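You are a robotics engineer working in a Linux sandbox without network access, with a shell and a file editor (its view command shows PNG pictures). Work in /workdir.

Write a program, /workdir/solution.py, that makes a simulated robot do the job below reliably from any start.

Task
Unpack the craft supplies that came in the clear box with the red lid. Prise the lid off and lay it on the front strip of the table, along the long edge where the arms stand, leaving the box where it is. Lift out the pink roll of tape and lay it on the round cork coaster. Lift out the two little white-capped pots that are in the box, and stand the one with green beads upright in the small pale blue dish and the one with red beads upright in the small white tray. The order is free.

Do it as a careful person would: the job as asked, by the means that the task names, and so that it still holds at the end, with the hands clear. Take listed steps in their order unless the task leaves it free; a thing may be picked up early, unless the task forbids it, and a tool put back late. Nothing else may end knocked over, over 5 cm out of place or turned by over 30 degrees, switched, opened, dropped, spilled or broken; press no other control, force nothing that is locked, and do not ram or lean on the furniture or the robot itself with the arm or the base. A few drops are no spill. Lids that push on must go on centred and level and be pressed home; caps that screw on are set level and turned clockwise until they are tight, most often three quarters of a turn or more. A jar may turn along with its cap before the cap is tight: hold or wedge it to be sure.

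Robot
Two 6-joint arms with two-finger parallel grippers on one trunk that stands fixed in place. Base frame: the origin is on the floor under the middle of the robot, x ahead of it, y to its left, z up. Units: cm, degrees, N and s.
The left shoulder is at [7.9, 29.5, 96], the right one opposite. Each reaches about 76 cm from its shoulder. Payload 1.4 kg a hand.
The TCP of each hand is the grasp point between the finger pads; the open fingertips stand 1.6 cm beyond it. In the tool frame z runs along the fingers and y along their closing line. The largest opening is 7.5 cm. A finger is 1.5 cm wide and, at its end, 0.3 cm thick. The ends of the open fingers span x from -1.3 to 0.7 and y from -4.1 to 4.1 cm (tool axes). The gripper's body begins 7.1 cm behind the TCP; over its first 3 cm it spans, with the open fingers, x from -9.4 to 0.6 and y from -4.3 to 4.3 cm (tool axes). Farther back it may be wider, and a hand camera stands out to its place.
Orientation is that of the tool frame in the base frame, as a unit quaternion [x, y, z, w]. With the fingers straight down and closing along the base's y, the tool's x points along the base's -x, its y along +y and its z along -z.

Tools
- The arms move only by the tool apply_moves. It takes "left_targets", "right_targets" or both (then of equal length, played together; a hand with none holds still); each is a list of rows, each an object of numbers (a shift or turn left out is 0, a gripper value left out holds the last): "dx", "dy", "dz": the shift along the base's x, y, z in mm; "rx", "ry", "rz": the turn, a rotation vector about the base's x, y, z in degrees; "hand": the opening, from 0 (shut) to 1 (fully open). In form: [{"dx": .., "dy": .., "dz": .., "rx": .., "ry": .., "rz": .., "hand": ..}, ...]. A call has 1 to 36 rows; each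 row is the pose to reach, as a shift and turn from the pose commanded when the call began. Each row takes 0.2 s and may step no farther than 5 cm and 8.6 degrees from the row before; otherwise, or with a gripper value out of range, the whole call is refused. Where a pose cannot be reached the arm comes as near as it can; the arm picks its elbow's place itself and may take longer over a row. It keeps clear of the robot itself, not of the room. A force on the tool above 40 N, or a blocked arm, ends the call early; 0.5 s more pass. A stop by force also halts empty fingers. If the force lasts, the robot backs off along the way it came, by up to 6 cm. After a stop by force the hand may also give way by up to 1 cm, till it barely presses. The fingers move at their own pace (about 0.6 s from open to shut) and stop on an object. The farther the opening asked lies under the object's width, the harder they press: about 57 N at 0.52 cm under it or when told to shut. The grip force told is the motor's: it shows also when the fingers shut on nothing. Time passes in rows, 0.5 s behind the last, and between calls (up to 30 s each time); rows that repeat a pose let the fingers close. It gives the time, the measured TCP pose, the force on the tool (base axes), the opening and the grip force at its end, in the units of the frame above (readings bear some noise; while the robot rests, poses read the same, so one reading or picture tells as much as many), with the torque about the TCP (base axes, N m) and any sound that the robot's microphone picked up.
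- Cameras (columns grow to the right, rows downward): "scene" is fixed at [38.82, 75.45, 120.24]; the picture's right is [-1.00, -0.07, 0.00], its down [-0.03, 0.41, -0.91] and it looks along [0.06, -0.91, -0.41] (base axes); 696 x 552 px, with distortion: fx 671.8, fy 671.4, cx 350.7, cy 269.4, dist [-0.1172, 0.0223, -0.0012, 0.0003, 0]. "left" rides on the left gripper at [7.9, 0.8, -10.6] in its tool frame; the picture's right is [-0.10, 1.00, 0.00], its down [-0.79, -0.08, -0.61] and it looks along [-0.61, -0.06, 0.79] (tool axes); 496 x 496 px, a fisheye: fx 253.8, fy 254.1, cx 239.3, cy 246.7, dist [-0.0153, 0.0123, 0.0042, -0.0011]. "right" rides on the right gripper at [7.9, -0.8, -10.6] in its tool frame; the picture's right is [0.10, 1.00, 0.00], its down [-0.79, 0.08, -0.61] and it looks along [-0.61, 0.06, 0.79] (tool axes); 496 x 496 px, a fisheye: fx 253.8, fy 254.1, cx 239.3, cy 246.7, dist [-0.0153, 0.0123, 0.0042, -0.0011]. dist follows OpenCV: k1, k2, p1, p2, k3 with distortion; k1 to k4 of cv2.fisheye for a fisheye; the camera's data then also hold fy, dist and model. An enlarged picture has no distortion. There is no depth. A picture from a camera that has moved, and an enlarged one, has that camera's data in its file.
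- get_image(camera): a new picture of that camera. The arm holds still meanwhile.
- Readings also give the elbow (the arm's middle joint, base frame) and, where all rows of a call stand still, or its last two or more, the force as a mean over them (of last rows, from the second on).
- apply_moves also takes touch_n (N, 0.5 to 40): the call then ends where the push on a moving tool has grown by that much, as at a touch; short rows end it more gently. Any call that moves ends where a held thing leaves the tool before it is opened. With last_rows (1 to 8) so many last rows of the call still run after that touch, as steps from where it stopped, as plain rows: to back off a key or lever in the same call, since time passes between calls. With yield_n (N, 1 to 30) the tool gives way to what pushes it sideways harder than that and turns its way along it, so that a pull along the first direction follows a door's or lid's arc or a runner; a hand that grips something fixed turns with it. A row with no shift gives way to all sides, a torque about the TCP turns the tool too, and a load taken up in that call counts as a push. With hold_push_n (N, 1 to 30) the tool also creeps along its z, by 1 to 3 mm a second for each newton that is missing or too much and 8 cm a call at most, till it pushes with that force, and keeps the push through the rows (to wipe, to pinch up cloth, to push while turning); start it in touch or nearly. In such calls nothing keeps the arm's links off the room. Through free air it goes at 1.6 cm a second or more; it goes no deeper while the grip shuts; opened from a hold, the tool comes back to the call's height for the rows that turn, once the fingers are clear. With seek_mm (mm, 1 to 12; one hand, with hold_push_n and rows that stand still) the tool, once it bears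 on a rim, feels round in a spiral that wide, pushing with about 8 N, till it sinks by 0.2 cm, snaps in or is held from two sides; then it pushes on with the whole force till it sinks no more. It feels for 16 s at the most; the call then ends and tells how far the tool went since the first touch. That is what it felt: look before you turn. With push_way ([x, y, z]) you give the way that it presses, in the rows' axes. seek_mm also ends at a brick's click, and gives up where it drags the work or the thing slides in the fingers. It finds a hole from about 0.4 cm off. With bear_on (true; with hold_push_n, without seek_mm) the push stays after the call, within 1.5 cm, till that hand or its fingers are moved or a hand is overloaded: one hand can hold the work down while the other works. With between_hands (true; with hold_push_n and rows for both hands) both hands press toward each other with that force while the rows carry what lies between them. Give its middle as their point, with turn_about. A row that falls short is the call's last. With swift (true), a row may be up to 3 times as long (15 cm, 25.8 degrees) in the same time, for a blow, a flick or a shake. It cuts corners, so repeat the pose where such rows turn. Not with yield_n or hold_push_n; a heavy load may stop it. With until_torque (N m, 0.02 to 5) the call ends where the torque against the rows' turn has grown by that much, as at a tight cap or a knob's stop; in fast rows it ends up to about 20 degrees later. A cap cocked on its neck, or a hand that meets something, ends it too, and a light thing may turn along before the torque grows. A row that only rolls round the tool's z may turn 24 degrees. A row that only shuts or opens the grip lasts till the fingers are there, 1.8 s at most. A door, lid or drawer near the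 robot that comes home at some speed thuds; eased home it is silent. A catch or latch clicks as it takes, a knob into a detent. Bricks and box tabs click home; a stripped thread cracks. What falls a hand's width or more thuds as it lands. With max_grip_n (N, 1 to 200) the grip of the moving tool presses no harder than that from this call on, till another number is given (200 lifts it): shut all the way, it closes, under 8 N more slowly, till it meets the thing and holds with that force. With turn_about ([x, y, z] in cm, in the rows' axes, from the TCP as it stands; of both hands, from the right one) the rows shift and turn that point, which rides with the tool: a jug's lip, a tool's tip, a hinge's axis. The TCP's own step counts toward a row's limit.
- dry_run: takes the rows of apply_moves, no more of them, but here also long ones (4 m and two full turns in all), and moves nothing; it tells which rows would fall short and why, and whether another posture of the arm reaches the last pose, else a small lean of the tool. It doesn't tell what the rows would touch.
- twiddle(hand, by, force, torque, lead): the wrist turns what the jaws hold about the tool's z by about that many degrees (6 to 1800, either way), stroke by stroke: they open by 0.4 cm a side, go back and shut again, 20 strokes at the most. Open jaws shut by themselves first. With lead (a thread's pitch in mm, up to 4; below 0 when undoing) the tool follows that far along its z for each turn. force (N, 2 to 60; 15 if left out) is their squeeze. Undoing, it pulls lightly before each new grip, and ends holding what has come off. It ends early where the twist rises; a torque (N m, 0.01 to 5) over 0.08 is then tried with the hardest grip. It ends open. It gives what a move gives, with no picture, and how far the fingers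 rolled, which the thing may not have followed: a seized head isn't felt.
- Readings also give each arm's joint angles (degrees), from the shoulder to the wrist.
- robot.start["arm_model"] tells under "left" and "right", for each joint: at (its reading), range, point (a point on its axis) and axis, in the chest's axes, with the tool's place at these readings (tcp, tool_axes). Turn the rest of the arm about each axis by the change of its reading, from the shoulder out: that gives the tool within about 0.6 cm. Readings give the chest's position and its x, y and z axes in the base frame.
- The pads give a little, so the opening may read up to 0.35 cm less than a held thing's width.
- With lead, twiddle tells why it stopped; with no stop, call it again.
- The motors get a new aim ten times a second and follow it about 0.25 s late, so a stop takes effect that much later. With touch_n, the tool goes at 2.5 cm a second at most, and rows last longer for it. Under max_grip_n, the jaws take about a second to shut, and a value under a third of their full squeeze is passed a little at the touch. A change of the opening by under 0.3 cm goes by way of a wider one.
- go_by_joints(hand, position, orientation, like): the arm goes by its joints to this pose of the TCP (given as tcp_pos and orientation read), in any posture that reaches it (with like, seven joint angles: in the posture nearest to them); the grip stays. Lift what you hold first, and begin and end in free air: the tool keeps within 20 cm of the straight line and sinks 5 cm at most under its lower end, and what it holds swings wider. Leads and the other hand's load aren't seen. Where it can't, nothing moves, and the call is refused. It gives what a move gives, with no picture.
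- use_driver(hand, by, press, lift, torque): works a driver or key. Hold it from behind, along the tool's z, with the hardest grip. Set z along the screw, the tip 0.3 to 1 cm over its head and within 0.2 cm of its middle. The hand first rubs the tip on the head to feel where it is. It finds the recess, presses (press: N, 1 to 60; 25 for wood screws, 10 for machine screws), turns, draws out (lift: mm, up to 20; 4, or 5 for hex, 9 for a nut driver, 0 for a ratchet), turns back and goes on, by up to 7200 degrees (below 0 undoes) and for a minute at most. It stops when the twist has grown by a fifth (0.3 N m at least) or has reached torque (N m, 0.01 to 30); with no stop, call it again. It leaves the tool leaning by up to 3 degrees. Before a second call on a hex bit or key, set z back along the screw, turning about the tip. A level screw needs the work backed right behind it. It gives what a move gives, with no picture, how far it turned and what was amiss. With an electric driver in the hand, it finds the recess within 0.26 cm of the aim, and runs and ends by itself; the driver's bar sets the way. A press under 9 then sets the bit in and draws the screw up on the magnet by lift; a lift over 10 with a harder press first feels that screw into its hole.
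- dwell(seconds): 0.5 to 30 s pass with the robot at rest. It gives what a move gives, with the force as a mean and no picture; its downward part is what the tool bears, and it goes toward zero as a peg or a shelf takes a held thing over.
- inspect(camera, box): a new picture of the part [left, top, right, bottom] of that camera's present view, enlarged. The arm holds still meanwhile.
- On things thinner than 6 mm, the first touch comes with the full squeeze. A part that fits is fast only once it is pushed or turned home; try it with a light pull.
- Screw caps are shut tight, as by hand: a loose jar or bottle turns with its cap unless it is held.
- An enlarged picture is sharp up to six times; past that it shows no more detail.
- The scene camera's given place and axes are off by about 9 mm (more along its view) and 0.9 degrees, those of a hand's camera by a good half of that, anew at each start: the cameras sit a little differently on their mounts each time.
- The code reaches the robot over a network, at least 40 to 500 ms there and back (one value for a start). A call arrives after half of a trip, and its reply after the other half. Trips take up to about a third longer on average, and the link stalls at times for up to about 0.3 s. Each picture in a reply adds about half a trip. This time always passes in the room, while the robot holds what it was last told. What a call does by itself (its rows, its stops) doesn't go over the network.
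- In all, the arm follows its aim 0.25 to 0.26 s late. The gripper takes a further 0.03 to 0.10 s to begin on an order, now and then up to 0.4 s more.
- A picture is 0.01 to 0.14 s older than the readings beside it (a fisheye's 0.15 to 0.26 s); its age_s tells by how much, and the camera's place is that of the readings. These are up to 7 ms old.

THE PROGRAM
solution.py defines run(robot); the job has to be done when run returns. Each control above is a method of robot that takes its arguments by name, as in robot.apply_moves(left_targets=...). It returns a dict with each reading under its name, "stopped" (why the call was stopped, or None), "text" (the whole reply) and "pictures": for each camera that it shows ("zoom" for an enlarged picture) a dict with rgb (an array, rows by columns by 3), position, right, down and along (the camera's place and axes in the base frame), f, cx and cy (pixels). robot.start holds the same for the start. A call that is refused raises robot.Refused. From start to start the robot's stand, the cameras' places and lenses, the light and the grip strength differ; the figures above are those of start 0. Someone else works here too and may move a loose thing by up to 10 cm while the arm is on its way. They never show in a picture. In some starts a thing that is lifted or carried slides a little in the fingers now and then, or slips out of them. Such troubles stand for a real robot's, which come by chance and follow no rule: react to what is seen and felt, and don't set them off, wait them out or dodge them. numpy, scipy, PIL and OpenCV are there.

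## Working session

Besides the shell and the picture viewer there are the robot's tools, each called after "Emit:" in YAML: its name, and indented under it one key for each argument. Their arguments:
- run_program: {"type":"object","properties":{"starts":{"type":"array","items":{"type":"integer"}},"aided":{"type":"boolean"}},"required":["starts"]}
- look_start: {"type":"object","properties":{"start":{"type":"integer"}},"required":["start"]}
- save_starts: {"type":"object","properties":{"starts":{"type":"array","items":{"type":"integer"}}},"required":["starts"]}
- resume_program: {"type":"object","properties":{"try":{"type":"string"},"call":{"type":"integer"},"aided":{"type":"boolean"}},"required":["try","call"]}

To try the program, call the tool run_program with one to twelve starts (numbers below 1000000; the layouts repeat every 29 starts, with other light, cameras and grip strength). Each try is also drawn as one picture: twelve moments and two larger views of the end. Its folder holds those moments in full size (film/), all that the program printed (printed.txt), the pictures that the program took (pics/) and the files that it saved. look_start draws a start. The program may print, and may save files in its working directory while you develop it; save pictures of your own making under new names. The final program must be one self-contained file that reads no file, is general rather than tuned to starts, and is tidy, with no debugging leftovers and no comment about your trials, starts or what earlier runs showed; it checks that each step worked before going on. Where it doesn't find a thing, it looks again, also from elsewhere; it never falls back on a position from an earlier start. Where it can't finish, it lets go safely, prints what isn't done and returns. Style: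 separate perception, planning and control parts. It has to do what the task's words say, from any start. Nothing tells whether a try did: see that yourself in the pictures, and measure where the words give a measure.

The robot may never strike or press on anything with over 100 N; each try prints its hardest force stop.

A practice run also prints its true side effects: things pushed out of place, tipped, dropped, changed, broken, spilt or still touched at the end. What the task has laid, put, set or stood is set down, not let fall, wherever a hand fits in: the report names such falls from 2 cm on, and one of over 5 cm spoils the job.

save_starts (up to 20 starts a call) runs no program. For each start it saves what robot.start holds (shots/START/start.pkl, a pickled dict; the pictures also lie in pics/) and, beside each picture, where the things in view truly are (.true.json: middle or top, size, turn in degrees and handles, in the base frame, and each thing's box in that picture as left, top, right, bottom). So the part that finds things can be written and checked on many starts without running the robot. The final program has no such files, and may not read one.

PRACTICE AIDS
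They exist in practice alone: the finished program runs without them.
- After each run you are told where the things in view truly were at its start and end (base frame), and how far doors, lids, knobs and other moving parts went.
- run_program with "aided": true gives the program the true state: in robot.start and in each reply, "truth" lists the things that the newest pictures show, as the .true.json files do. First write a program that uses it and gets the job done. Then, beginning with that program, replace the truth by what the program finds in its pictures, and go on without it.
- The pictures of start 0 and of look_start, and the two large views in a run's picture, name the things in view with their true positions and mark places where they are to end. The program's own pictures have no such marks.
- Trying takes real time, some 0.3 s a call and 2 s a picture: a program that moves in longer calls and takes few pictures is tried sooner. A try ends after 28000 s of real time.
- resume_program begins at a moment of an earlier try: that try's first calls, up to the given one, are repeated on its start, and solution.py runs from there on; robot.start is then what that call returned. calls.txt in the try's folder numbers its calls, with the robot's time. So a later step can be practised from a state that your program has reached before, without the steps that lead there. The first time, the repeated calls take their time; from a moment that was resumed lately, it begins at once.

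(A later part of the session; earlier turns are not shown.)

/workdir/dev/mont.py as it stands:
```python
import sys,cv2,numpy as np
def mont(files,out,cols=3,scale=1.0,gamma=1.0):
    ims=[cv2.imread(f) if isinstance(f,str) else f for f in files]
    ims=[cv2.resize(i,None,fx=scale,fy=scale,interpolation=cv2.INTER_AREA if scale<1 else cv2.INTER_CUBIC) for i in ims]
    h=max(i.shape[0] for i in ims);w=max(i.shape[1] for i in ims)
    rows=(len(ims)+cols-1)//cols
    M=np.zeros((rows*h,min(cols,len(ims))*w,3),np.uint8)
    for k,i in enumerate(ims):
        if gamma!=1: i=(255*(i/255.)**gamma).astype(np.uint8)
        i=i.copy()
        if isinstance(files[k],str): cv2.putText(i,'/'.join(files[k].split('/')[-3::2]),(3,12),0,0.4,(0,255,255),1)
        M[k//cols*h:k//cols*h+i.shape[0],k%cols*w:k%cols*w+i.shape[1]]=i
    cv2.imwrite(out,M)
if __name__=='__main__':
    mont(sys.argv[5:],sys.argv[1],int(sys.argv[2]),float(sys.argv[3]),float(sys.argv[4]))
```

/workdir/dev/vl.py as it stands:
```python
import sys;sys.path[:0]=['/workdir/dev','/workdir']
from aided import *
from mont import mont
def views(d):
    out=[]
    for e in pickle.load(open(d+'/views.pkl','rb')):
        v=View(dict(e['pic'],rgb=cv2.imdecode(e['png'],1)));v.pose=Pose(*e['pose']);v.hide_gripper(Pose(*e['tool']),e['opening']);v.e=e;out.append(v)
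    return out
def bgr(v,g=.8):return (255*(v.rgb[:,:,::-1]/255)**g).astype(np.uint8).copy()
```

```bash
cd /workdir; cat src/3_ctl.py src/4_plan.py; cat dev/trouble.py; cat dev/show.py
```

```text
# ======================================================================================
# Control
# ======================================================================================

SIDES = ("left", "right")


class Chain:
    """Kinematics of one arm."""

    JOINTS = [0, 1, 3, 4, 5, 6]      # of the seven readings, those that belong to a real joint
    WEIGHTS = np.repeat([1.0, 0.05], 3)      # where a pose is out of reach, the tool leans rather than falls short

    def __init__(self, model, chest):
        self.rest, self.range = (np.array(model[key], float)[self.JOINTS].T for key in ("at", "range"))
        self.points = chest @ np.array(model["point"])[self.JOINTS]
        self.axes = unit(np.array(model["axis"])[self.JOINTS]) @ chest.R.T
        self.tool = chest @ Pose(model["tcp"], frame_of(model["tool_axes"]))

    def forward(self, q):
        """The tool's pose, and its twist for a degree of each joint."""
        frame, points, axes = Pose(), [], []
        for point, axis, spin in zip(self.points, self.axes, turn(self.axes * (q - self.rest)[:, None])):
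            points.append(frame @ point)
            axes.append(frame.R @ axis)
            frame = frame @ Pose(point - spin @ point, spin)
        tool = frame @ self.tool
        return tool, np.hstack([np.radians(np.cross(axes, tool.p - np.array(points))), axes]).T

    def inverse(self, goal, q, limits=None):
        """Joint angles within the limits that come nearest to the goal, and by how much they miss it."""
        low, high = self.range if limits is None else limits
        q = np.clip(q, low, high)
        for _ in range(30):
            tool, jacobian = self.forward(q)
            error = tool.twist_to(goal) * self.WEIGHTS
            system = np.vstack([jacobian * self.WEIGHTS[:, None], 0.003 * np.eye(6)])
            bounds = np.maximum(low - q, -15), np.minimum(high - q, 15)
            step = lsq_linear(system, np.r_[error, np.zeros(6)], bounds, "bvls").x
            q = q + step
            if np.abs(step).max() < 0.02:
                break
        return q, float(np.linalg.norm(error))


class Arm:
    """One arm: where it truly is, and what must be commanded to get it somewhere.

    The readings err by the zeros of the joints and the place of the arm's foot, which stay, and by
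    some play at the tool, which changes with the posture. The cameras keep the belief in them up to date.
    """

    BLOCKS = {"zeros": (1.0, 1.2, 1.8, 2.5, 2.2, 2.2), "foot": (3, 3, 3), "play": (0.25, 0.25, 0.25, 0.7, 0.7, 0.7)}
    DEAD_BAND = np.array([0.2, 0.62, 0.4, 0.3, 0.4, 0.25])     # lag of each joint by friction
    STIFFNESS = np.array([1.31, 1.31, 1.31, 0.175, 0.52, 0.175])       # N m per degree
    MARGINS = np.array([1.5, 1.5, 28, 1.5, 1.5, 1.5])          # from the joints' stops; the elbow stays bent
    RESERVE = np.array([4, 4, 7, 5, 3, 4])                     # what a plan keeps on top of these
    CATCH_UP = 0.8                   # degrees a row by which a joint's reading may drift from its true angle

    def __init__(self, name, reply, belief):
        self.name, self.side, self.belief = name, 1 if name == "left" else -1, belief
        self.chain = Chain(reply["arm_model"][name], Pose(reply["chest position"], frame_of(reply["chest axes"])))
        self.mount = Pose()          # the true camera from the given one, in the tool frame
        self.mount_error = np.inf    # pixels
        self.lead = np.zeros(6)      # the way in which each joint was last driven
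        self.read(reply)
        self.commanded = self.last_look = self.reading
        for block, spread in self.BLOCKS.items():
            belief.set((name, block), 0, spread)
        belief.learn(self.error_rows()[:3], np.zeros(3), 0.7 ** 2 * np.eye(3))   # the TCP's place is read fairly well

    def read(self, reply):
        self.reading = Pose(reply[self.name + "_tcp_pos"],
                            Rotation.from_quat(reply[self.name + "_orientation"]).as_matrix())
        self.opening = reply[self.name + "_opening"]
        self.q = self.chain.inverse(self.reading, np.array(reply[self.name + "_joint angles"])[Chain.JOINTS])[0]

    @property
    def errors(self):
        """The believed error of the joints, and the twist of the tool beyond that."""
        zeros, foot, play = (self.belief[self.name, block] for block in self.BLOCKS)
        return zeros, play + np.r_[foot, 0, 0, 0]

    def error_rows(self):
        """How the true tool twists with the belief's numbers."""
        zeros, foot, play = (self.belief.rows((self.name, block)) for block in self.BLOCKS)
        return self.chain.forward(self.q + self.errors[0])[1] @ zeros + np.eye(6, 3) @ foot + play

    def pose_at(self, q):
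        zeros, twist = self.errors
        return self.chain.forward(q + zeros)[0].nudged(twist)

    @property
    def pose(self):
        return self.pose_at(self.q)

    @property
    def shoulder(self):
        return self.chain.points[0]

    def calibrate(self, picture):
        """Fit the camera's mount to a picture just taken. Returns whether the best fit so far is good."""
        mount, error = fit_camera_mount(picture, self.reading, self.opening)
        note("mount", mount.p, error)
        if error < self.mount_error:
            self.mount, self.mount_error = mount, error
        return self.mount_error < 0.5

    def view(self, picture):
        """The view of a picture just taken. The farther the arm has come, the more its play has changed."""
        keep = 0.97 * np.exp(-np.linalg.norm(self.last_look.twist_to(self.reading) / np.repeat([40, 80], 3)))
        self.belief.drift((self.name, "play"), (1 - keep ** 2) * np.diag(self.BLOCKS["play"]) ** 2, keep)
        self.last_look = self.reading
        view = View(picture, self.pose @ self.mount @ self.reading.inv())
        view.hide_gripper(self.pose, self.opening)
        return view

    def joints_for(self, pose, q, reserve=0.0):
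        """The joint readings at which the tool truly comes nearest to a pose, and its miss there.
        Both the true joints and the readings have to stay within their limits."""
        zeros, twist = self.errors
        limits = self.chain.range + np.outer([1, -1], self.MARGINS + reserve * self.RESERVE)
        true, short = self.chain.inverse(pose, q, limits)
        q, miss = self.chain.inverse(self.chain.forward(true)[0].nudged(-twist), q + zeros, limits + zeros)
        return q - zeros, short + miss

    def reaches(self, *poses, reserve=1.0):
        q = self.chain.rest
        for pose in poses:
            q, miss = self.joints_for(pose, q, reserve)
            if miss > 0.02:
                return False
        return True

    def commands(self, path, loads=None):
        """For each pose of a path, the pose to command and the least number of rows to get there.

        Each joint is led by its friction and its load; a load is a force and the point of the tool
        at which it is to be exerted. Near a straight elbow or a flat wrist the true joints part quickly
        from the readings, and the tool strays unless the arm goes slowly.
        """
        q, slack, out = self.q, self.q, []
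        true = self.chain.inverse(self.pose, q)[0]
        for k, pose in enumerate(path):
            offset, q = true - q, self.joints_for(pose, q)[0]
            true = self.chain.inverse(self.pose_at(q), true)[0]
            slack = np.clip(slack, q - 0.15, q + 0.15)
            self.lead = (q - slack) / 0.15
            aim = q + self.DEAD_BAND * self.lead
            if loads is not None:
                force, point = loads[k]
                wrench = np.r_[np.degrees(force), np.cross(pose.R @ point, force)] / 100
                aim = aim + self.chain.forward(true)[1].T @ wrench / self.STIFFNESS
            command = self.chain.forward(np.clip(aim, *(self.chain.range + [[0.3], [-0.3]])))[0]
            out.append((command, int(np.ceil(np.abs(true - q - offset).max() / self.CATCH_UP))))
        return out

    def learn_sag(self):
        """After a move through free air: what of the tool's lag is not friction is taken out of the
        record of the commanded pose, so that the next commands lead by as much."""
        pose, jacobian = self.chain.forward(self.q + self.DEAD_BAND * self.lead)
        friction = jacobian * self.DEAD_BAND * np.where(np.abs(self.lead) > 0.99, 0.35, 1.0)
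        sag = np.diag(np.repeat([0.3, 0.5], 3) ** 2)
        twist = sag @ np.linalg.solve(sag + friction @ friction.T, self.commanded.twist_to(pose))
        self.commanded = self.commanded.nudged(np.clip(twist, -1.5, 1.5))


class Rig:
    """The robot's controls: both arms, the cameras and the microphone."""

    MAX_ROWS = 36

    def __init__(self, robot):
        self.robot, self.sounds, self.swaying = robot, [], False
        blocks = {(name, block): len(spread) for name in SIDES for block, spread in Arm.BLOCKS.items()}
        self.belief = Belief({**blocks, **Scene.BLOCKS})
        self.arms = [Arm(name, robot.start, self.belief) for name in SIDES]

    def take(self, reply):
        for arm in self.arms:
            if arm.name + "_tcp_pos" in reply:
                arm.read(reply)
        for line in reply["text"].splitlines():
            if line.startswith("heard"):
                self.sounds += re.findall(r"[a-z]+", line)[1:]
        return reply

    def picture(self, camera):
        """A picture, once the arms have come to rest."""
        if self.swaying:
            self.take(self.robot.dwell(seconds=1.0))
            self.swaying = False
        return self.take(self.robot.get_image(camera=camera))["pictures"][camera]

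    def look(self, arm):
        return arm.view(self.picture(arm.name))

    def play(self, commands, openings=None, **options):
        """Run equally long lists of commands. Returns why it stopped early, or None."""
        rows, last = [], {arm: arm.commanded for arm in commands}
        for step in zip(*commands.values()):
            poses, least = zip(*step)
            row = dict(zip(commands, poses))
            count = max(*least, *(last[arm].steps_to(row[arm], 4.8, 8.3) for arm in row))
            rows += [{arm: last[arm].toward(row[arm], (k + 1) / count) for arm in row} for k in range(count)]
            last = row
        while rows:
            chunk = [{arm: arm.commanded for arm in commands}] + rows[:self.MAX_ROWS]
            targets = {arm.name + "_targets": [self.row(arm, row[arm], (openings or {}).get(arm)) for row in chunk[1:]]
                       for arm in commands}
            reply, self.swaying = self.take(self.robot.apply_moves(**targets, **options)), True
            if reply["stopped"]:
                for arm in commands:
                    arm.commanded, arm.lead = arm.reading, np.zeros(6)
                return reply["stopped"]
            cut = re.search(r"\(row (\d+): ([^;]*); short by ([\d.]+) cm", reply["text"])    # such a row is the last
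            done, short = (int(cut[1]), float(cut[3])) if cut else (len(chunk) - 1, 0.0)
            for arm in commands:
                before, after = chunk[done - 1][arm], chunk[done][arm]
                arm.commanded = after.toward(before, min(1.0, short / (np.linalg.norm(after.p - before.p) + 1e-6)))
            if short > 1 or cut and "other arm" in cut[2]:
                return cut[2]
            rows = rows[done:]
        return None

    @staticmethod
    def row(arm, pose, opening):
        numbers = np.r_[10 * (pose.p - arm.commanded.p), rotvec(pose.R @ arm.commanded.R.T)]
        row = dict(zip(("dx", "dy", "dz", "rx", "ry", "rz"), map(float, numbers)))
        if opening is not None:
            row["hand"] = min(1.0, opening / FULL_OPENING)
        return row

    def move(self, goals, step=3.0, opening=None, exact=False, touching=False):
        """Straight moves of one or both arms. `exact` takes up what is left of the way;
        `touching` says that something may be in the way."""
        for _ in range(3 if exact else 1):
            starts = {arm: arm.pose for arm in goals}
            count = max(starts[arm].steps_to(goal, step, 6) for arm, goal in goals.items())
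            pace = np.minimum(1, np.minimum(np.arange(1, count + 4), np.arange(count + 3, 0, -1)) / 3)
            shares = np.cumsum(pace) / pace.sum()            # gently off, and gently to rest
            commands = {arm: arm.commands([starts[arm].toward(goal, share) for share in shares])
                        for arm, goal in goals.items()}
            stopped = self.play(commands, dict.fromkeys(goals, opening))
            if stopped:
                return stopped
            short = max(np.linalg.norm(arm.pose.p - goal.p) for arm, goal in goals.items())
            if not touching:
                for arm in goals:
                    arm.learn_sag()
                if short > 3:
                    self.relax(goals)
                    return "the arm fell short of its aim"
            if short < 0.15:
                break
        return None

    def relax(self, arms):
        """Stop pressing, and stay."""
        return self.play({arm: [(arm.commands([arm.pose])[0][0], 6)] for arm in arms})

    def grip(self, arm, opening, force=200):
        """Work the fingers, with the arm at rest."""
        return self.play({arm: [(arm.commanded, 4)]}, {arm: opening}, max_grip_n=force)


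# ======================================================================================
# Planning
# ======================================================================================

FINGERS_DOWN = np.diag([-1.0, 1.0, -1.0])


def pointing(yaw, tilt):
    """Fingers down, leaning out by `tilt` toward `yaw`, and closing across that way."""
    return yawed(yaw) @ turn([0, -tilt, 0]) @ FINGERS_DOWN


def tool_at(point, axes, tool_point=TIP):
    return Pose(point - axes @ tool_point, axes)


def rest_pose(arm):
    return Pose(arm.shoulder * [1, 1, 0] + [22, 3 * arm.side, arm.shoulder[2] + 4], pointing(0, 0))


def lookout(arm, target, height, tilt=20, yaw=None):
    """A pose over the target from which the camera sees it clear of the fingers, or None."""
    outward = heading(target - arm.shoulder)
    for back in (0, 5, 10, 15):
        spot = target + height * UP - yawed(outward) @ [back, 0, 0]
        for lean in range(tilt, 50, 5):
            pose = tool_at(spot, pointing(outward / 2 if yaw is None else yaw, lean))
            if arm.reaches(pose):
                return pose
    return None


PRISE_OPENING = 4.6
PRISE_LEVEL = -0.35                  # of the fingertips, from the lid's middle: high enough to bear on its edge
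PRISE_PUSH = 27.0                    # with which each presses on the box's wall, so that it doesn't slip
PRISE_WEIGHT = 4.7                   # with which each bears down, so that the box can't roll


def lever_tip(arm):
    """The inner edge of the lower fingertip of a hand that comes from its side of the box."""
    return TIP + [0, arm.side * PRISE_OPENING / 2, 0]


def lever_pose(arm, lid, out, up, pitch):
    """That fingertip beside the lid's long side, `out` and `up` from the lid's middle."""
    axes = lid.R @ turn([-arm.side * (90 - pitch), 0, 0]) @ FINGERS_DOWN
    return tool_at(lid @ [0, arm.side * out, up], axes, lever_tip(arm))


@dataclass
class Grasp:
    arm: Arm
    hold: Pose           # the tool in the frame of the thing, turned by `yaw`
    yaw: float
    opening: float

    def at(self, point):
        return Pose(point, yawed(self.yaw)) @ self.hold

    @property
    def foot(self):
        """The pose of the held thing."""
        return self.arm.pose @ self.hold.inv()

    def viewing_height(self, top):
        """How far the hand must be raised for its camera to look steeply enough on a thing this high."""
        eye = self.hold @ CAMERA
        return 0.85 * np.hypot(eye[0], eye[1]) + top - eye[2]

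    def resembles(self, other):
        return self.arm is other.arm and abs(self.yaw - other.yaw) < 20 and apart(self.hold.p, other.hold.p) < 2


def plan_lid_grasp(arms, lid):
    """A pinch of the raised rim from above, on the arm's own side of the lid."""
    for reserve, tilt in product((2.0, 1.0), range(0, 31, 5)):
        for arm in sorted(arms, key=lambda arm: apart(arm.shoulder, lid.p)):
            hold = tool_at(np.array([0, arm.side * LID_RIM, LID_RECESS]), pointing(0, tilt))
            grasp = Grasp(arm, hold, wrap(lid.yaw, 180), 2.5)
            if arm.reaches(grasp.at(lid.p), grasp.at(lid.p).raised(5), reserve=reserve):
                return grasp
    return None


def lid_spots(edge, grasp):
    """Places for the held lid on the front strip, lengthwise along the edge, nearest first."""
    side = grasp.arm.side
    spots = [edge @ Pose([LID_HALF[1] + 2.2, side * offset, LID_LYING], yawed(-90 * side))
             for offset in range(19, 40, 4)]
    return [spot for spot in spots if grasp.arm.reaches(spot @ grasp.hold, (spot @ grasp.hold).raised(3))]


def gripper_points(arm, opening):
    """Points on the hull of the fingers, the gripper's body and the camera, in the tool frame."""
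    points = [[x, side * (opening / 2 + thick), TIP[2] - d]
              for d in np.arange(0, 8.1, 0.5) for side in (1, -1) for thick in (0, 0.3 + 0.32 * d)
              for x in np.linspace(0.7, -0.5 - 0.72 * d, 3)]
    points += [[x, y, z] for x in (0.6, -4.4, -9.4) for y in np.linspace(-4.3, 4.3, 5) for z in (-7.1, -10)]
    points += [CAMERA + [0, 0.8 * arm.side, 0] + corner for corner in product((-1.5, 1.5), repeat=3)]
    return np.array(points)


def room_to_box(points, box):
    """How far the points stay from the walls of the open box."""
    local = box.inv() @ points
    height = np.clip(local[:, 2] / BOX_HEIGHT, 0, 1)
    corner = np.abs(local[:, :2]) - np.c_[4.6 + 0.6 * height, 1.1 + 0.5 * height]
    outward = np.linalg.norm(np.maximum(corner, 0), axis=1) + np.minimum(corner.max(1), 0) - 2.4
    sideways = np.maximum(-outward, outward - 0.5)
    return float(np.maximum(sideways, local[:, 2] - BOX_HEIGHT).min())


def room_to_thing(points, name, foot):
    radius, height = body_of(name).max(0)[[0, 2]]
    offset = points - foot
    return float(np.maximum(np.hypot(offset[:, 0], offset[:, 1]) - radius, offset[:, 2] - height).min())


def room(grasp, foot, name, scene):
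    """The least clearance of the open hand round a thing and on its way up from there.
    Brushing the box's wall does less harm than meeting another thing, and counts for less."""
    points = grasp.at(foot) @ gripper_points(grasp.arm, grasp.opening)
    points = np.vstack([points + lift * UP for lift in (0, 1.5, 3)])
    return min([room_to_box(points, scene["box"]) + 0.6]
               + [room_to_thing(points, other, scene[other].p) for other in PLACES
                  if other != name and other in scene])


def plan_release(grasp, name, place, scene, reserves=(1.0, 0.5, 0.0)):
    """The grasp, turned so that the held thing can be set down at that place; or None."""
    foot = scene.floor(scene[place].p)
    outward = heading(foot - grasp.arm.shoulder)
    for reserve in reserves:
        for yaw in sorted(outward + np.arange(-90, 91, 10), key=lambda yaw: abs(yaw - 0.8 * outward)):
            turned = replace(grasp, yaw=yaw)
            if (room(turned, foot, name, scene) > 0.8 + 0.5 * reserve
                    and grasp.arm.reaches(turned.at(foot), turned.at(foot).raised(2), reserve=reserve)):
                return turned
    return None


def plan_grasp(arms, name, places, scene, failed):
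    """The grasp with most room that also lets the same hand set the thing down at these places.
    Grasps like those that have failed come last.

    A pot is taken by its cap. The open fingers don't fit round the tape in the box,
    so it is taken by its wall, with one finger in the hole.
    """
    foot, options = scene[name].p, []
    for arm in arms:
        outward = heading(foot - arm.shoulder)
        for yaw in wrap(scene["box"].yaw, 15) + np.arange(-105, 106, 15):
            for tilt in range(15, 46, 5):
                if name in POTS:
                    holds = [tool_at((POT_HEIGHT - CAP_HEIGHT / 2) * UP, pointing(0, tilt), np.array([-0.6, 0, 0.2]))]
                else:
                    holds = [tool_at(np.array([0, side * 1.6, 0.35]), pointing(0, tilt)) for side in (1, -1)]
                for hold in holds:
                    grasp = Grasp(arm, hold, yaw, 4.2 if name in POTS else 2.5)
                    free = min(room(grasp, foot, name, scene), 0.8 if name in POTS else 1.4)
                    if free > 0.3:
                        cost = 0.012 * tilt + 0.001 * abs(yaw - outward) + 0.5 * sum(map(grasp.resembles, failed))
                        options.append((free - cost, grasp))
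    options.sort(key=lambda option: -option[0])
    for reserve in (1.0, 0.4):
        hopeless = set()
        for _, grasp in options:
            key, pose = (grasp.arm, tuple(grasp.hold.p)), grasp.at(foot)
            if key not in hopeless and grasp.arm.reaches(pose, pose.raised(4), reserve=reserve):
                if all(plan_release(grasp, name, place, scene, [reserve]) for place in places):
                    return grasp
                hopeless.add(key)
    return None
import os,re,json,aided,main
from aided import *
def run(robot):
    import fcntl
    with open('/workdir/dev/cases.json','r+') as f:
        fcntl.flock(f,fcntl.LOCK_EX);cases=json.load(f);case=cases.pop(0);f.seek(0);f.truncate();json.dump(cases,f)
    print('CASE',case)
    todo=[dict(c) for c in case];state=dict(moves=0,held=None)
    def job(robot):
        note0=main.note
        def note(*a):
            note0(*a)
            if a[0]=='hook':
                rig,scene=a[1:];state.update(rig=rig,scene=scene);move=rig.move
                def move2(goals,**o):
                    for c in todo:
                        if c.get('armed') and not c.get('done'):
                            c['after']-=1
                            if c['after']<0:
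                                c['done']=1;arm=list(goals)[0]
                                move({arm:arm.pose.toward(goals[arm],c.get('share',.5))},**o)
                                w=arm.opening;rig.grip(arm,w+1.2);robot.dwell(seconds=1);rig.grip(arm,0)
                                note0('DROPPED',c,arm.pose.p);return 'the held thing left the tool'
                    return move(goals,**o)
                rig.move=move2
            for c in todo:
                if c.get('done') or c.get('armed') or a[0]!=c['on'] or (c.get('name') and a[1]!=c['name']):continue
                c['nth']=c.get('nth',1)-1
                if c['nth']>0:continue
                if 'shift' in c:
                    c['done']=1
                    for n in c['what']: b=state['scene'].belief;b.mean[b.slots[n]]+=c['shift']
                    note0('SHIFTED',c)
                else:c['armed']=1
        main.note=note
        main.run(robot)
    aided.run(robot,job)
from det import *
# usage: show.py cols scale run:view ...
ims=[];C={}
for a in sys.argv[3:]:
    d,ks=a.split(':');d='runs/'+d;vs=C.setdefault(d,views(d))
    for k in map(int,ks.split(',')):
        im=bgr(vs[k]);cv2.putText(im,d[5:]+' v%d'%k,(5,20),0,.6,(0,255,255),2);ims.append(im)
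mont(ims,'/tmp/m.png',int(sys.argv[1]),float(sys.argv[2]))
```

```bash
cd /workdir; python dev/show.py 3 1 051_start146:13,14,15,22,29,30; cat dev/det.py; cat dev/aided.py; cat runs/051_start146/printed.txt | tail; ls runs/051_start146
```

```text
import sys;sys.path.insert(0,'/workdir/dev')
from vl import *
import time,json
cv2.setNumThreads(1)
NAMES['box']='food box'
def one(d):
    out=[]
    for k,v in enumerate(views(d)):
        if k<10: continue
        col=table_colour(v,v.e['box'][0],v.e['table'])
        for n,sh in SHAPES.items():
            t=v.e['truth'].get(NAMES[n])
            if not t or t['tilt']>5: continue
            foot=np.r_[t['centre'][:2],t['foot_top_z'][0]-74+v.e['table']]
            if foot[2]-v.e['table']>1 or v.e['tool'][0][2]-v.e['table']<7: continue
            vis=v.shows(sh.outline(v,Pose(foot,yawed(t['yaw'])))[0]).mean();el=-unit(foot+sh.top*UP-v.eye)[2]
            main.DEBUG.clear();t0=time.time()
            ss=list(sightings_of(v,sh,foot,12,range(0,180,6),col))
            out.append((d,k,n,vis,el,[(x[1].p-foot,x[1].yaw,x[2],x[3],redness(v,x[1]) if sh is POT else 0) for x in main.DEBUG],foot,t['yaw'],time.time()-t0))
    return out
if __name__=='__main__':
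    from multiprocessing import Pool
    out=sum(Pool(2).map(one,['runs/019_start0','runs/019_start1']+['runs/020_start%d'%k for k in (3,4,6,8)]),[])
    pickle.dump(out,open('/tmp/det.pkl','wb'))
import main,pickle,traceback,time
from main import *
np.set_printoptions(precision=2,suppress=True,linewidth=200)
NAMES=dict(green='pot of green drills',red='pot of red drills',tape='roll of washi tape',dish='small glazed dish',tray='white drill tray',coaster='round cork coaster',box='food box',lid='lid')
SHORT={v:k for k,v in NAMES.items()}
def f1(a):return '['+' '.join('%.1f'%x for x in np.ravel(a))+']'
class Log:
    def __init__(s,robot):
        s.truth={t['name']:t for t in robot.start.get('truth') or []};s.log=[];s.moves=[];s.lines=[];s.t=0;s.chi=[];s.told=dict(s.truth);s.scene=None
    def hook(s,rig,scene):
        take=rig.take;s.rig,s.scene=rig,scene;s.note('start',scene['lid'].p,'table',scene.table,s.chi);s.chi=[]
        def take2(r):
            s.t=r.get('time',s.t)
            for t in r.get('truth') or []:
                n=t['name'];o=s.told.setdefault(n,t)
                if n in SHORT and (np.linalg.norm(np.subtract(o['centre'],t['centre']))>.45 or abs(o['tilt']-t['tilt'])>4) and (t['foot_top_z'][0]<74.8 or t['tilt']>8):
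                    s.note('   TRUE',SHORT[n],t['centre'],'%d'%t['yaw'],t['tilt']);s.told[n]=t
                s.truth[n]=t
            ex=[l for l in r['text'].split('\n') if l and not l.startswith(('left_','right_','time','chest','left joints allow','right joints allow','heard: pop','stops so far','stopped'))]
            if (ex and not r.get('pictures')) or r['stopped']:s.note('TXT',r['stopped'],ex)
            return take(r)
        def look2(arm):
            pic=rig.picture(arm.name);v=arm.view(pic);s.before=arm.pose;s.arm=arm
            s.log.append(dict(cam=arm.name,png=cv2.imencode('.png',pic['rgb'])[1],pic={k:x for k,x in pic.items() if k!='rgb'},pose=(v.pose.p,v.pose.R),tool=(arm.pose.p,arm.pose.R),read=(arm.reading.p,arm.reading.R),opening=arm.opening,truth=dict(s.truth),table=scene.table,box=(scene['box'].p,scene['box'].R),things={n:(scene[n].p,scene[n].R) for n in scene.levels},line=len(s.lines),belief=pickle.dumps((rig.belief,scene.levels))))
            return v
        move=rig.move
        def move2(goals,**o):
            r=move(goals,**o)
            for arm,g in goals.items():
                d=arm.pose.p-g.p;e=rotvec(arm.pose.R@g.R.T)
                line=('MOVE',arm.name[0],'goal',f1(g.p),'off',d,e.round(0),'cmd-read',f1(arm.commanded.p-arm.reading.p),'q',arm.q.round(0),r or '')
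                s.moves.append('%3.0fs '%s.t+' '.join(map(str,line)))
                if np.linalg.norm(d)>1.8 or np.linalg.norm(e)>12: s.note(*line)
            return r
        rig.take=take2;rig.look=look2;rig.move=move2
    def note(s,*a):
        if a[0]=='hook': return s.hook(*a[1:])
        if a[0]=='chi': s.chi.append('%s%.0f%s'%(a[1][:2],a[2],'/%.0f'%a[3] if a[2]>15 else ''));return
        if a[0]=='look':
            s.log[-1]['after']=(s.arm.pose.p,s.arm.pose.R)
            err=[s.scene[n].p[:2]-s.truth[NAMES[n]]['centre'][:2] for n in a[2] if NAMES[n] in s.truth]
            a=('look',a[1][0],' '.join(s.chi),'fix',f1(s.before.twist_to(s.arm.pose)),'err',f1(np.mean(err,0)) if err else '','+-%.1f'%np.abs(err-np.mean(err,0)).max() if err else '','z%.1f'%(s.scene.table-74));s.chi=[]
        if a[0]=='over': s.pair=a[1:]
        if a[0] in('over','set','cling') and s.truth and getattr(s,'pair',None):
            t,p=(s.truth[NAMES[n]] for n in s.pair);a+=('| true',np.subtract(t['centre'],p['centre'])[:2],t['foot_top_z'][0],t['tilt'])
        s.lines.append('%3.0fs v%d '%(s.t,len(s.log)-1)+' '.join('%.2f'%x if isinstance(x,float) else str(x) for x in a))
    def dump(s):
        pickle.dump(s.log,open('views.pkl','wb'));open('moves.txt','w').write('\n'.join(s.moves)+'\n');open('notes.txt','w').write('\n'.join(s.lines)+'\n')
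def run(robot,job=None):
    L=Log(robot);main.note=L.note
    def pr(*a):L.note('PRINT',*a);print(*a)
    main.print=pr
    try:(job or main.run)(robot)
    except Exception:pr(traceback.format_exc()[-600:])
    L.dump()
CASE [{'on': 'grip', 'nth': 1, 'after': 1, 'share': 0.7}]
A step failed: the held thing left the tool
All is done.
calls.txt
film
film.png
moves.txt
notes.txt
pics
printed.txt
solution.py
views.pkl
```

View /tmp/m.png

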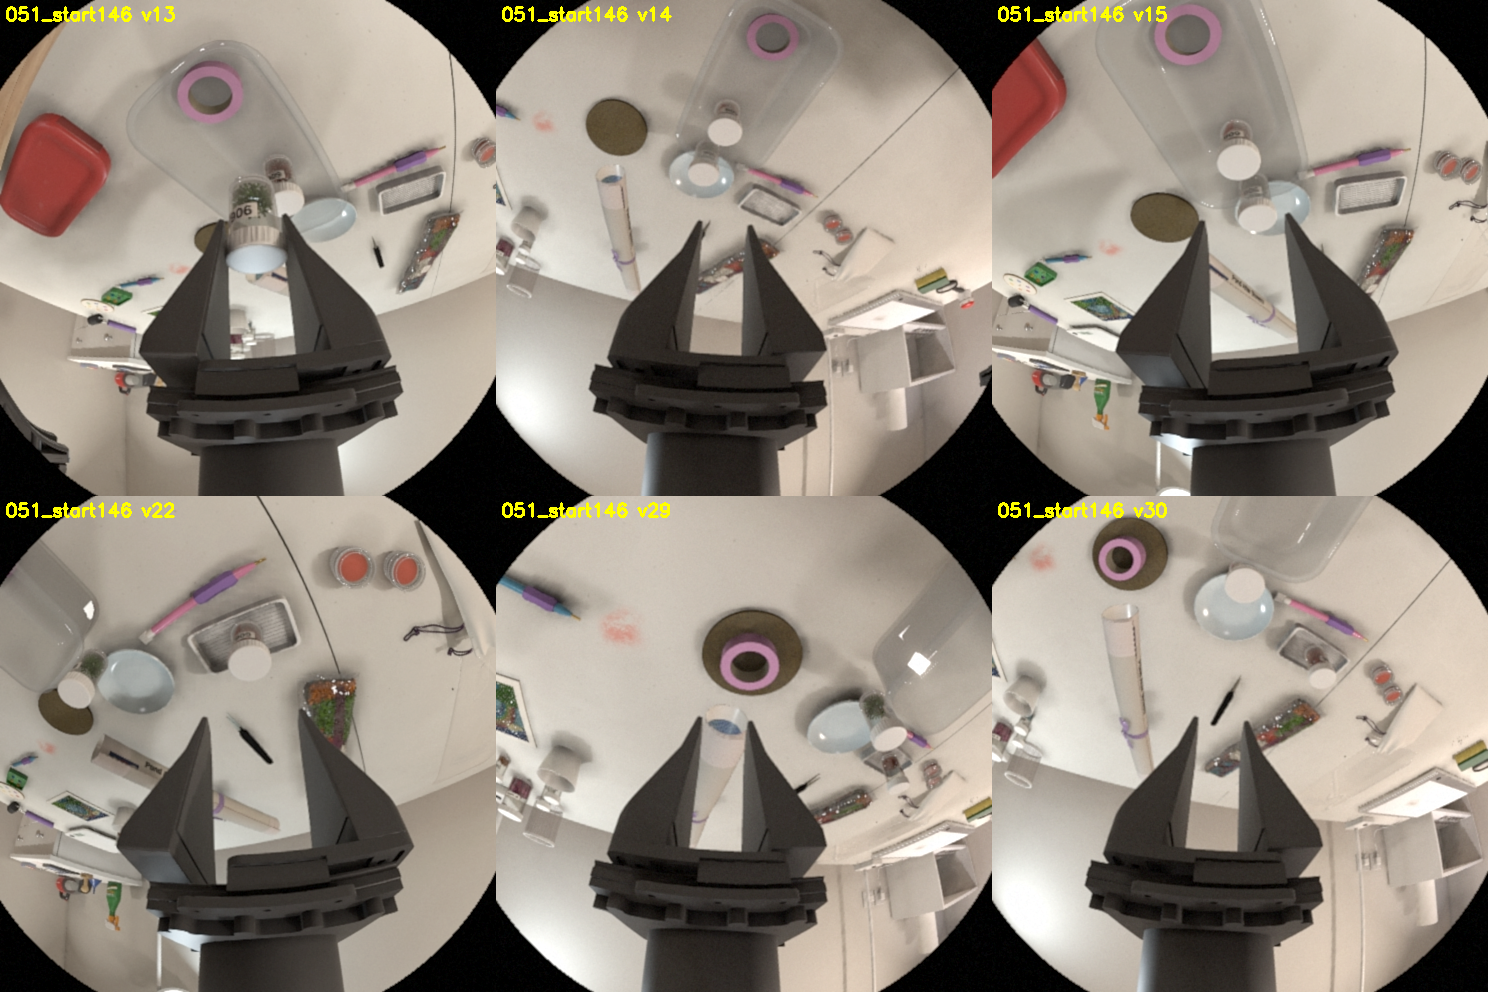

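```bash
cd /workdir; cat runs/051_start149/notes.txt | cut -c1-200 | sed -n '12,70p'; python dev/show.py 3 1 051_start149:9,10,11,12,13,14; cat dev/vl.py; cat dev/ed.py
```

```text
 26s v5 press 10.00 None [-0.22  4.04 -0.77 -0.31 -4.1  -0.85] ['pop']
 27s v5 press 18 None [-0.09  4.07 -0.68 -0.14 -4.14 -0.76] ['pop']
 29s v5 press 26 None [-0.04  4.   -0.61 -0.1  -4.1  -0.7 ] ['pop']
 31s v5 press 34 None [-0.03  3.93 -0.54 -0.1  -4.02 -0.67] ['pop']
 33s v5 press 41 None [-0.03  3.87 -0.52 -0.03 -3.95 -0.68] ['pop']
 48s v6 look l li1 fix [-0.0 0.1 0.1 0.4 0.0 -0.1] err [0.3 0.0] +-0.0 z-0.3
 52s v7 look l li2 fix [0.2 -0.1 -0.1 -0.2 -0.3 0.1] err [0.3 0.0] +-0.0 z-0.3
 56s v8 look l li0 fix [-0.0 0.0 -0.0 -0.1 -0.1 0.0] err [0.3 0.0] +-0.0 z-0.3
 60s v8 lid down [-0.05 -0.06  0.18]
 62s v8 lid grip 1.08 ['pop']
 68s v8    TRUE lid [36.1, 8.2, 78.1] 0 46
 71s v8 DROPPED {'on': 'lid grip', 'after': -1, 'share': 0.4, 'nth': 0, 'armed': 1, 'done': 1} [36.19 11.42 84.65]
 72s v8 PRINT A step failed: the held thing left the tool
 78s v9 look l  fix [0.0 0.0 0.0 0.0 0.0 0.0] err   z-0.3
 82s v10 look l li6 fix [-0.1 -0.0 -0.2 0.2 0.1 -0.2] err [0.6 -1.1] +-0.0 z-0.3
 87s v11 look l  fix [0.0 0.0 0.0 0.0 0.0 0.0] err   z-0.3
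 93s v13 look l  fix [0.0 0.0 0.0 0.0 0.0 0.0] err   z-0.3
 98s v14 look l  fix [0.0 0.0 0.0 0.0 0.0 0.0] err   z-0.3
103s v15 look l li4 fix [0.0 -0.0 -0.2 0.2 -0.1 -0.0] err [0.6 -1.0] +-0.0 z-0.3
103s v15 PRINT A step failed: the lid was not where it was expected
108s v16 look l li20/11 fix [0.1 -0.1 -0.4 0.2 0.5 0.9] err [0.4 -0.9] +-0.0 z-0.2
113s v17 look l li16/13 fix [0.1 0.0 -0.6 0.1 -0.1 0.5] err [0.4 -0.9] +-0.0 z-0.1
117s v18 look l li21/18 fix [0.0 0.1 -0.3 0.3 0.1 0.3] err [0.3 -0.9] +-0.0 z-0.1
120s v18 lid down [-0.09  0.14 -0.15]
122s v18 lid grip 0.00 ['pop']
123s v18 PRINT A step failed: the lid's rim was missed
130s v19 look l  fix [0.0 0.0 0.0 0.0 0.0 0.0] err   z-0.1
136s v21 look l li6 fix [0.1 0.0 -0.4 0.2 -0.1 0.3] err [0.3 -0.8] +-0.0 z-0.1
139s v22 look l  fix [0.0 0.0 0.0 0.0 0.0 0.0] err   z-0.1
145s v23 look l  fix [0.0 0.0 0.0 0.0 0.0 0.0] err   z-0.1
150s v24 look l li8 fix [-0.1 0.1 -0.0 0.2 0.4 -0.9] err [0.3 -0.9] +-0.0 z-0.1
150s v24 PRINT A step failed: the lid was not where it was expected
154s v25 look l li9 fix [0.1 0.0 -0.2 0.4 0.2 0.6] err [0.3 -0.9] +-0.0 z-0.1
160s v26 look l li8 fix [0.0 -0.0 -0.4 0.1 -0.1 0.4] err [0.3 -0.9] +-0.0 z-0.1
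164s v27 look l li18/15 fix [0.0 0.1 -0.3 0.3 0.1 0.2] err [0.2 -0.9] +-0.0 z-0.0
170s v27 lid down [-0.12  0.05 -0.25]
171s v27 lid grip 0.00 ['pop']
173s v27 PRINT A step failed: the lid's rim was missed
179s v28 look l li4 fix [0.0 -0.0 -0.0 0.1 0.2 0.0] err [0.3 -0.7] +-0.0 z-0.1
185s v29 look l li4 fix [0.0 0.1 -0.3 0.1 -0.1 0.2] err [0.3 -0.8] +-0.0 z-0.0
191s v30 look l li15/13 fix [0.0 0.1 -0.2 0.3 0.0 0.2] err [0.3 -0.8] +-0.0 z-0.0
194s v30 lid down [ 0.07  0.05 -0.11]
196s v30 lid grip 0.00 ['pop']
197s v30 PRINT A step failed: the lid's rim was missed
204s v31 look l li4 fix [0.0 -0.1 -0.0 -0.0 0.2 -0.1] err [0.3 -0.7] +-0.0 z-0.0
209s v32 look l li3 fix [0.0 0.1 -0.2 0.1 -0.0 0.2] err [0.3 -0.8] +-0.0 z-0.0
216s v33 look l li14 fix [-0.0 0.1 -0.2 0.3 -0.0 0.2] err [0.3 -0.8] +-0.0 z-0.0
220s v33 lid down [-0.05 -0.1  -0.16]
222s v33 lid grip 0.00 ['pop']
224s v33 PRINT A step failed: the lid's rim was missed
230s v34 look l  fix [0.0 0.0 0.0 0.0 0.0 0.0] err   z-0.0
236s v36 look l li3 fix [0.0 0.0 -0.2 0.2 -0.0 0.2] err [0.3 -0.7] +-0.0 z-0.0
239s v37 look l li12 fix [0.1 0.2 -0.2 0.2 0.1 0.2] err [0.3 -0.7] +-0.0 z-0.0
242s v37 lid down [ 0.02  0.03 -0.14]
244s v37 lid grip 0.00 ['pop']
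246s v37 PRINT A step failed: the lid's rim was missed
252s v38 look l coinf/5 diinf/3 tainf/5 trinf/3 grinf/1 reinf/3 fix [-0.0 -0.0 0.8 0.2 -0.8 0.1] err [0.1 0.2] +-0.3 z-0.1
252s v38 plan red left -15.06 15.00
258s v39 look l co2 ta4 tr3 di4 re2 gr2 fix [-0.0 -0.0 0.4 0.1 -0.0 -0.0] err [0.2 0.3] +-0.3 z-0.1
import sys;sys.path[:0]=['/workdir/dev','/workdir']
from aided import *
from mont import mont
def views(d):
    out=[]
    for e in pickle.load(open(d+'/views.pkl','rb')):
        v=View(dict(e['pic'],rgb=cv2.imdecode(e['png'],1)));v.pose=Pose(*e['pose']);v.hide_gripper(Pose(*e['tool']),e['opening']);v.e=e;out.append(v)
    return out
def bgr(v,g=.8):return (255*(v.rgb[:,:,::-1]/255)**g).astype(np.uint8).copy()
def sub(path,old,new,count=1):
    path='/workdir/src/'+path;s=open(path).read();assert old in s,(path,old[:70]);open(path,'w').write(s.replace(old,new,count))
def cut(path,start,end,new):
    path='/workdir/src/'+path;s=open(path).read();i=s.index(start);j=s.index(end,i) if end else len(s);open(path,'w').write(s[:i]+new+s[j:])
```

View /tmp/m.png

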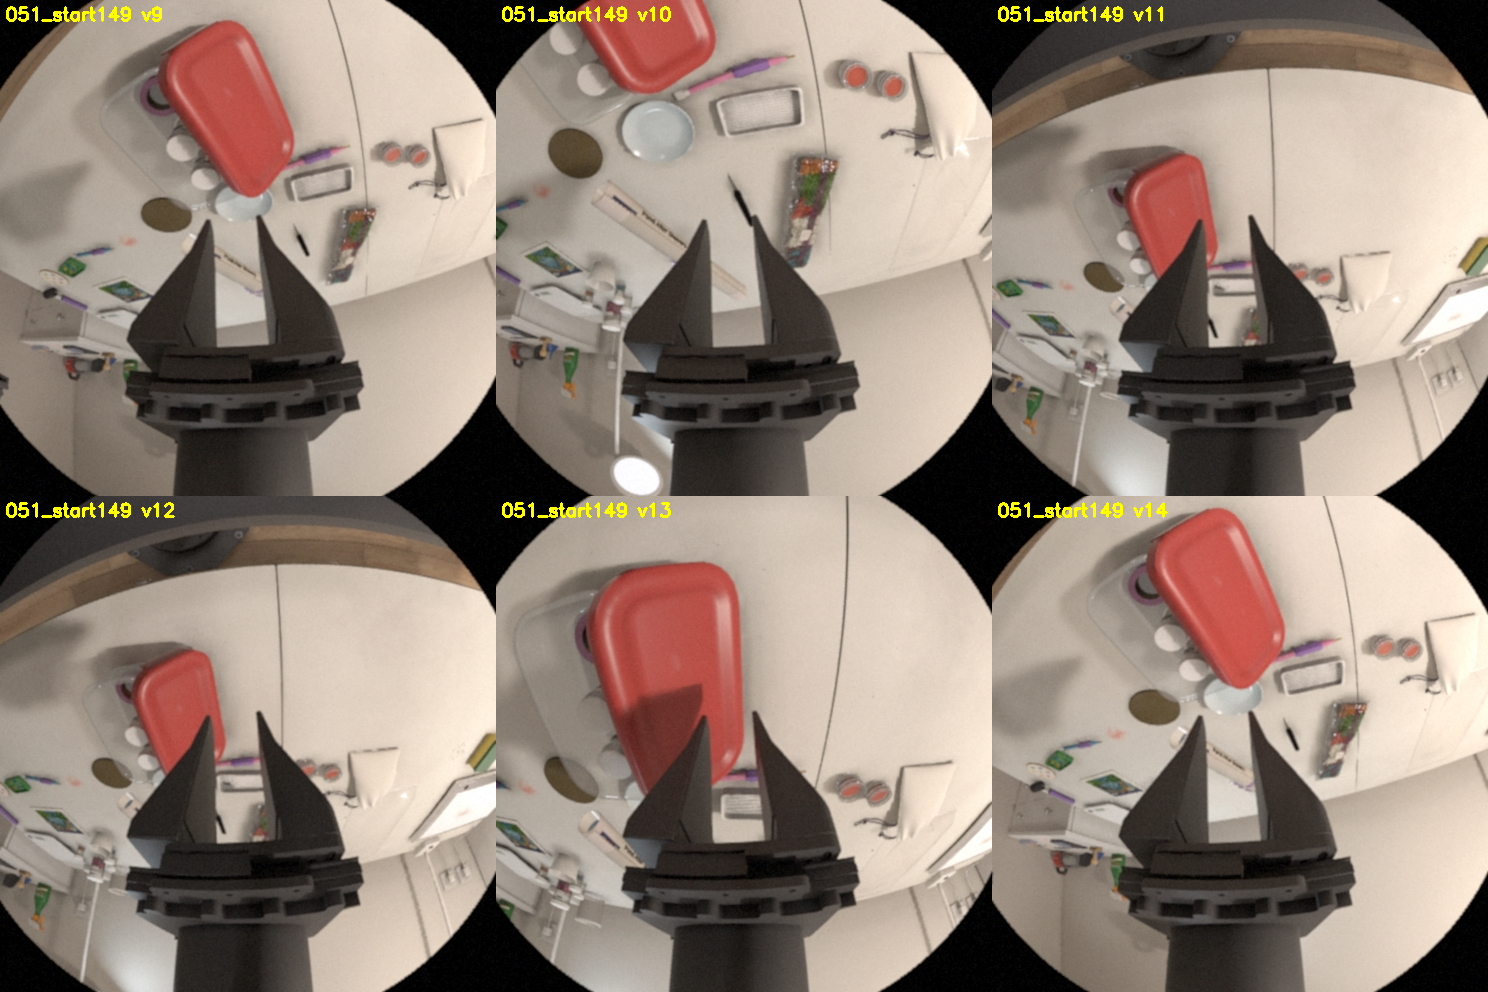

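```bash
cd /workdir; grep -h ' over ' runs/04*/notes.txt runs/051*/notes.txt | awk '{print $4, $(NF-1), $NF}' | sort | uniq -c | awk '{printf "%s:%s:%s:%s  ", $2,$3,$4,$1} END{print ""}'; echo; grep -l 'left the tool' runs/*/notes.txt; echo; grep -h 'TRUE \(dish\|tray\|coaster\)' runs/*/notes.txt | head -30; ls runs/050_start140; cat runs/050_start140/printed.txt
```

```text
A:the:dish:2  A:the:green:4  green:74.60:1:1  green:74.90:1:1  green:75.00:1:2  green:75.10:2:1  green:75.20:2:1  green:75.30:0:2  green:75.30:1:2  green:75.40:0:1  green:75.40:1:3  green:75.50:0:2  green:75.50:1:3  green:75.60:0:5  green:75.60:1:3  green:75.70:0:3  green:75.70:1:2  green:75.80:1:2  green:76.20:1:1  red:74.60:1:1  red:74.80:0:1  red:74.90:0:1  red:75.00:1:2  red:75.10:1:2  red:75.20:0:1  red:75.20:1:6  red:75.30:0:2  red:75.30:1:5  red:75.40:0:3  red:75.40:1:6  red:75.50:0:2  red:75.50:1:2  red:75.60:0:1  red:75.70:1:1  red:75.70:2:1  tape:75.20:2:1  tape:75.40:1:1  tape:75.40:2:1  tape:75.50:1:1  tape:75.50:2:2  tape:75.50:4:1  tape:75.60:1:3  tape:75.60:3:1  tape:75.60:4:1  tape:75.70:1:1  tape:75.70:2:5  tape:75.80:1:7  tape:75.80:2:4  tape:75.90:0:1  tape:75.90:1:1  tape:75.90:2:1  tape:76.00:1:1  tape:76.10:2:1  tape:76.20:2:2  

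runs/051_start142/notes.txt
runs/051_start143/notes.txt
runs/051_start144/notes.txt
runs/051_start146/notes.txt
runs/051_start148/notes.txt
runs/051_start149/notes.txt

172s v20    TRUE dish [59.6, 2.6, 75.9] -94 30
173s v20    TRUE dish [60.2, 2.2, 74.8] -90 0
201s v23    TRUE dish [53.9, 3.4, 74.8] -86 0
313s v43    TRUE dish [60.8, 2.2, 74.8] -87 0
342s v47    TRUE dish [61.4, 2.3, 74.8] -83 0
429s v61    TRUE dish [62.0, 2.4, 74.8] -81 0
463s v65    TRUE dish [62.6, 2.6, 74.8] -78 0
564s v77    TRUE dish [63.1, 3.0, 74.8] -74 0
617s v85    TRUE coaster [58.0, -10.5, 74.2] -90 0
265s v41    TRUE dish [51.0, -2.9, 74.8] -86 0
290s v45    TRUE dish [51.5, -3.0, 74.8] -85 0
359s v55    TRUE dish [52.0, -3.0, 74.8] -85 0
396s v61    TRUE dish [52.7, -3.1, 74.8] -86 0
437s v67    TRUE dish [53.2, -3.1, 74.8] -85 0
445s v67    TRUE dish [53.7, -3.1, 74.8] -82 0
481s v71    TRUE dish [54.3, -3.1, 74.8] -78 0
543s v81    TRUE dish [54.8, -3.1, 74.8] -78 0
550s v81    TRUE dish [55.3, -3.0, 74.8] -76 0
338s v41    TRUE dish [55.9, -2.8, 74.8] -87 0
393s v47    TRUE dish [56.4, -2.8, 74.8] -82 0
333s v41    TRUE dish [55.7, -2.9, 74.8] -89 0
383s v47    TRUE dish [56.4, -2.9, 74.8] -88 0
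431s v53    TRUE dish [56.9, -2.9, 74.8] -86 0
481s v59    TRUE dish [57.4, -2.9, 74.8] -85 0
231s v37    TRUE dish [60.8, 2.2, 74.8] -88 0
284s v45    TRUE dish [61.3, 2.2, 74.8] -87 0
334s v53    TRUE dish [61.8, 2.3, 74.8] -87 0
373s v59    TRUE dish [62.3, 2.3, 74.8] -85 0
283s v41    TRUE dish [60.8, 7.3, 74.8] -90 0
341s v49    TRUE dish [61.5, 7.3, 74.8] -90 0
calls.txt
film
film.png
pics
printed.txt
solution.py
All is done.
```

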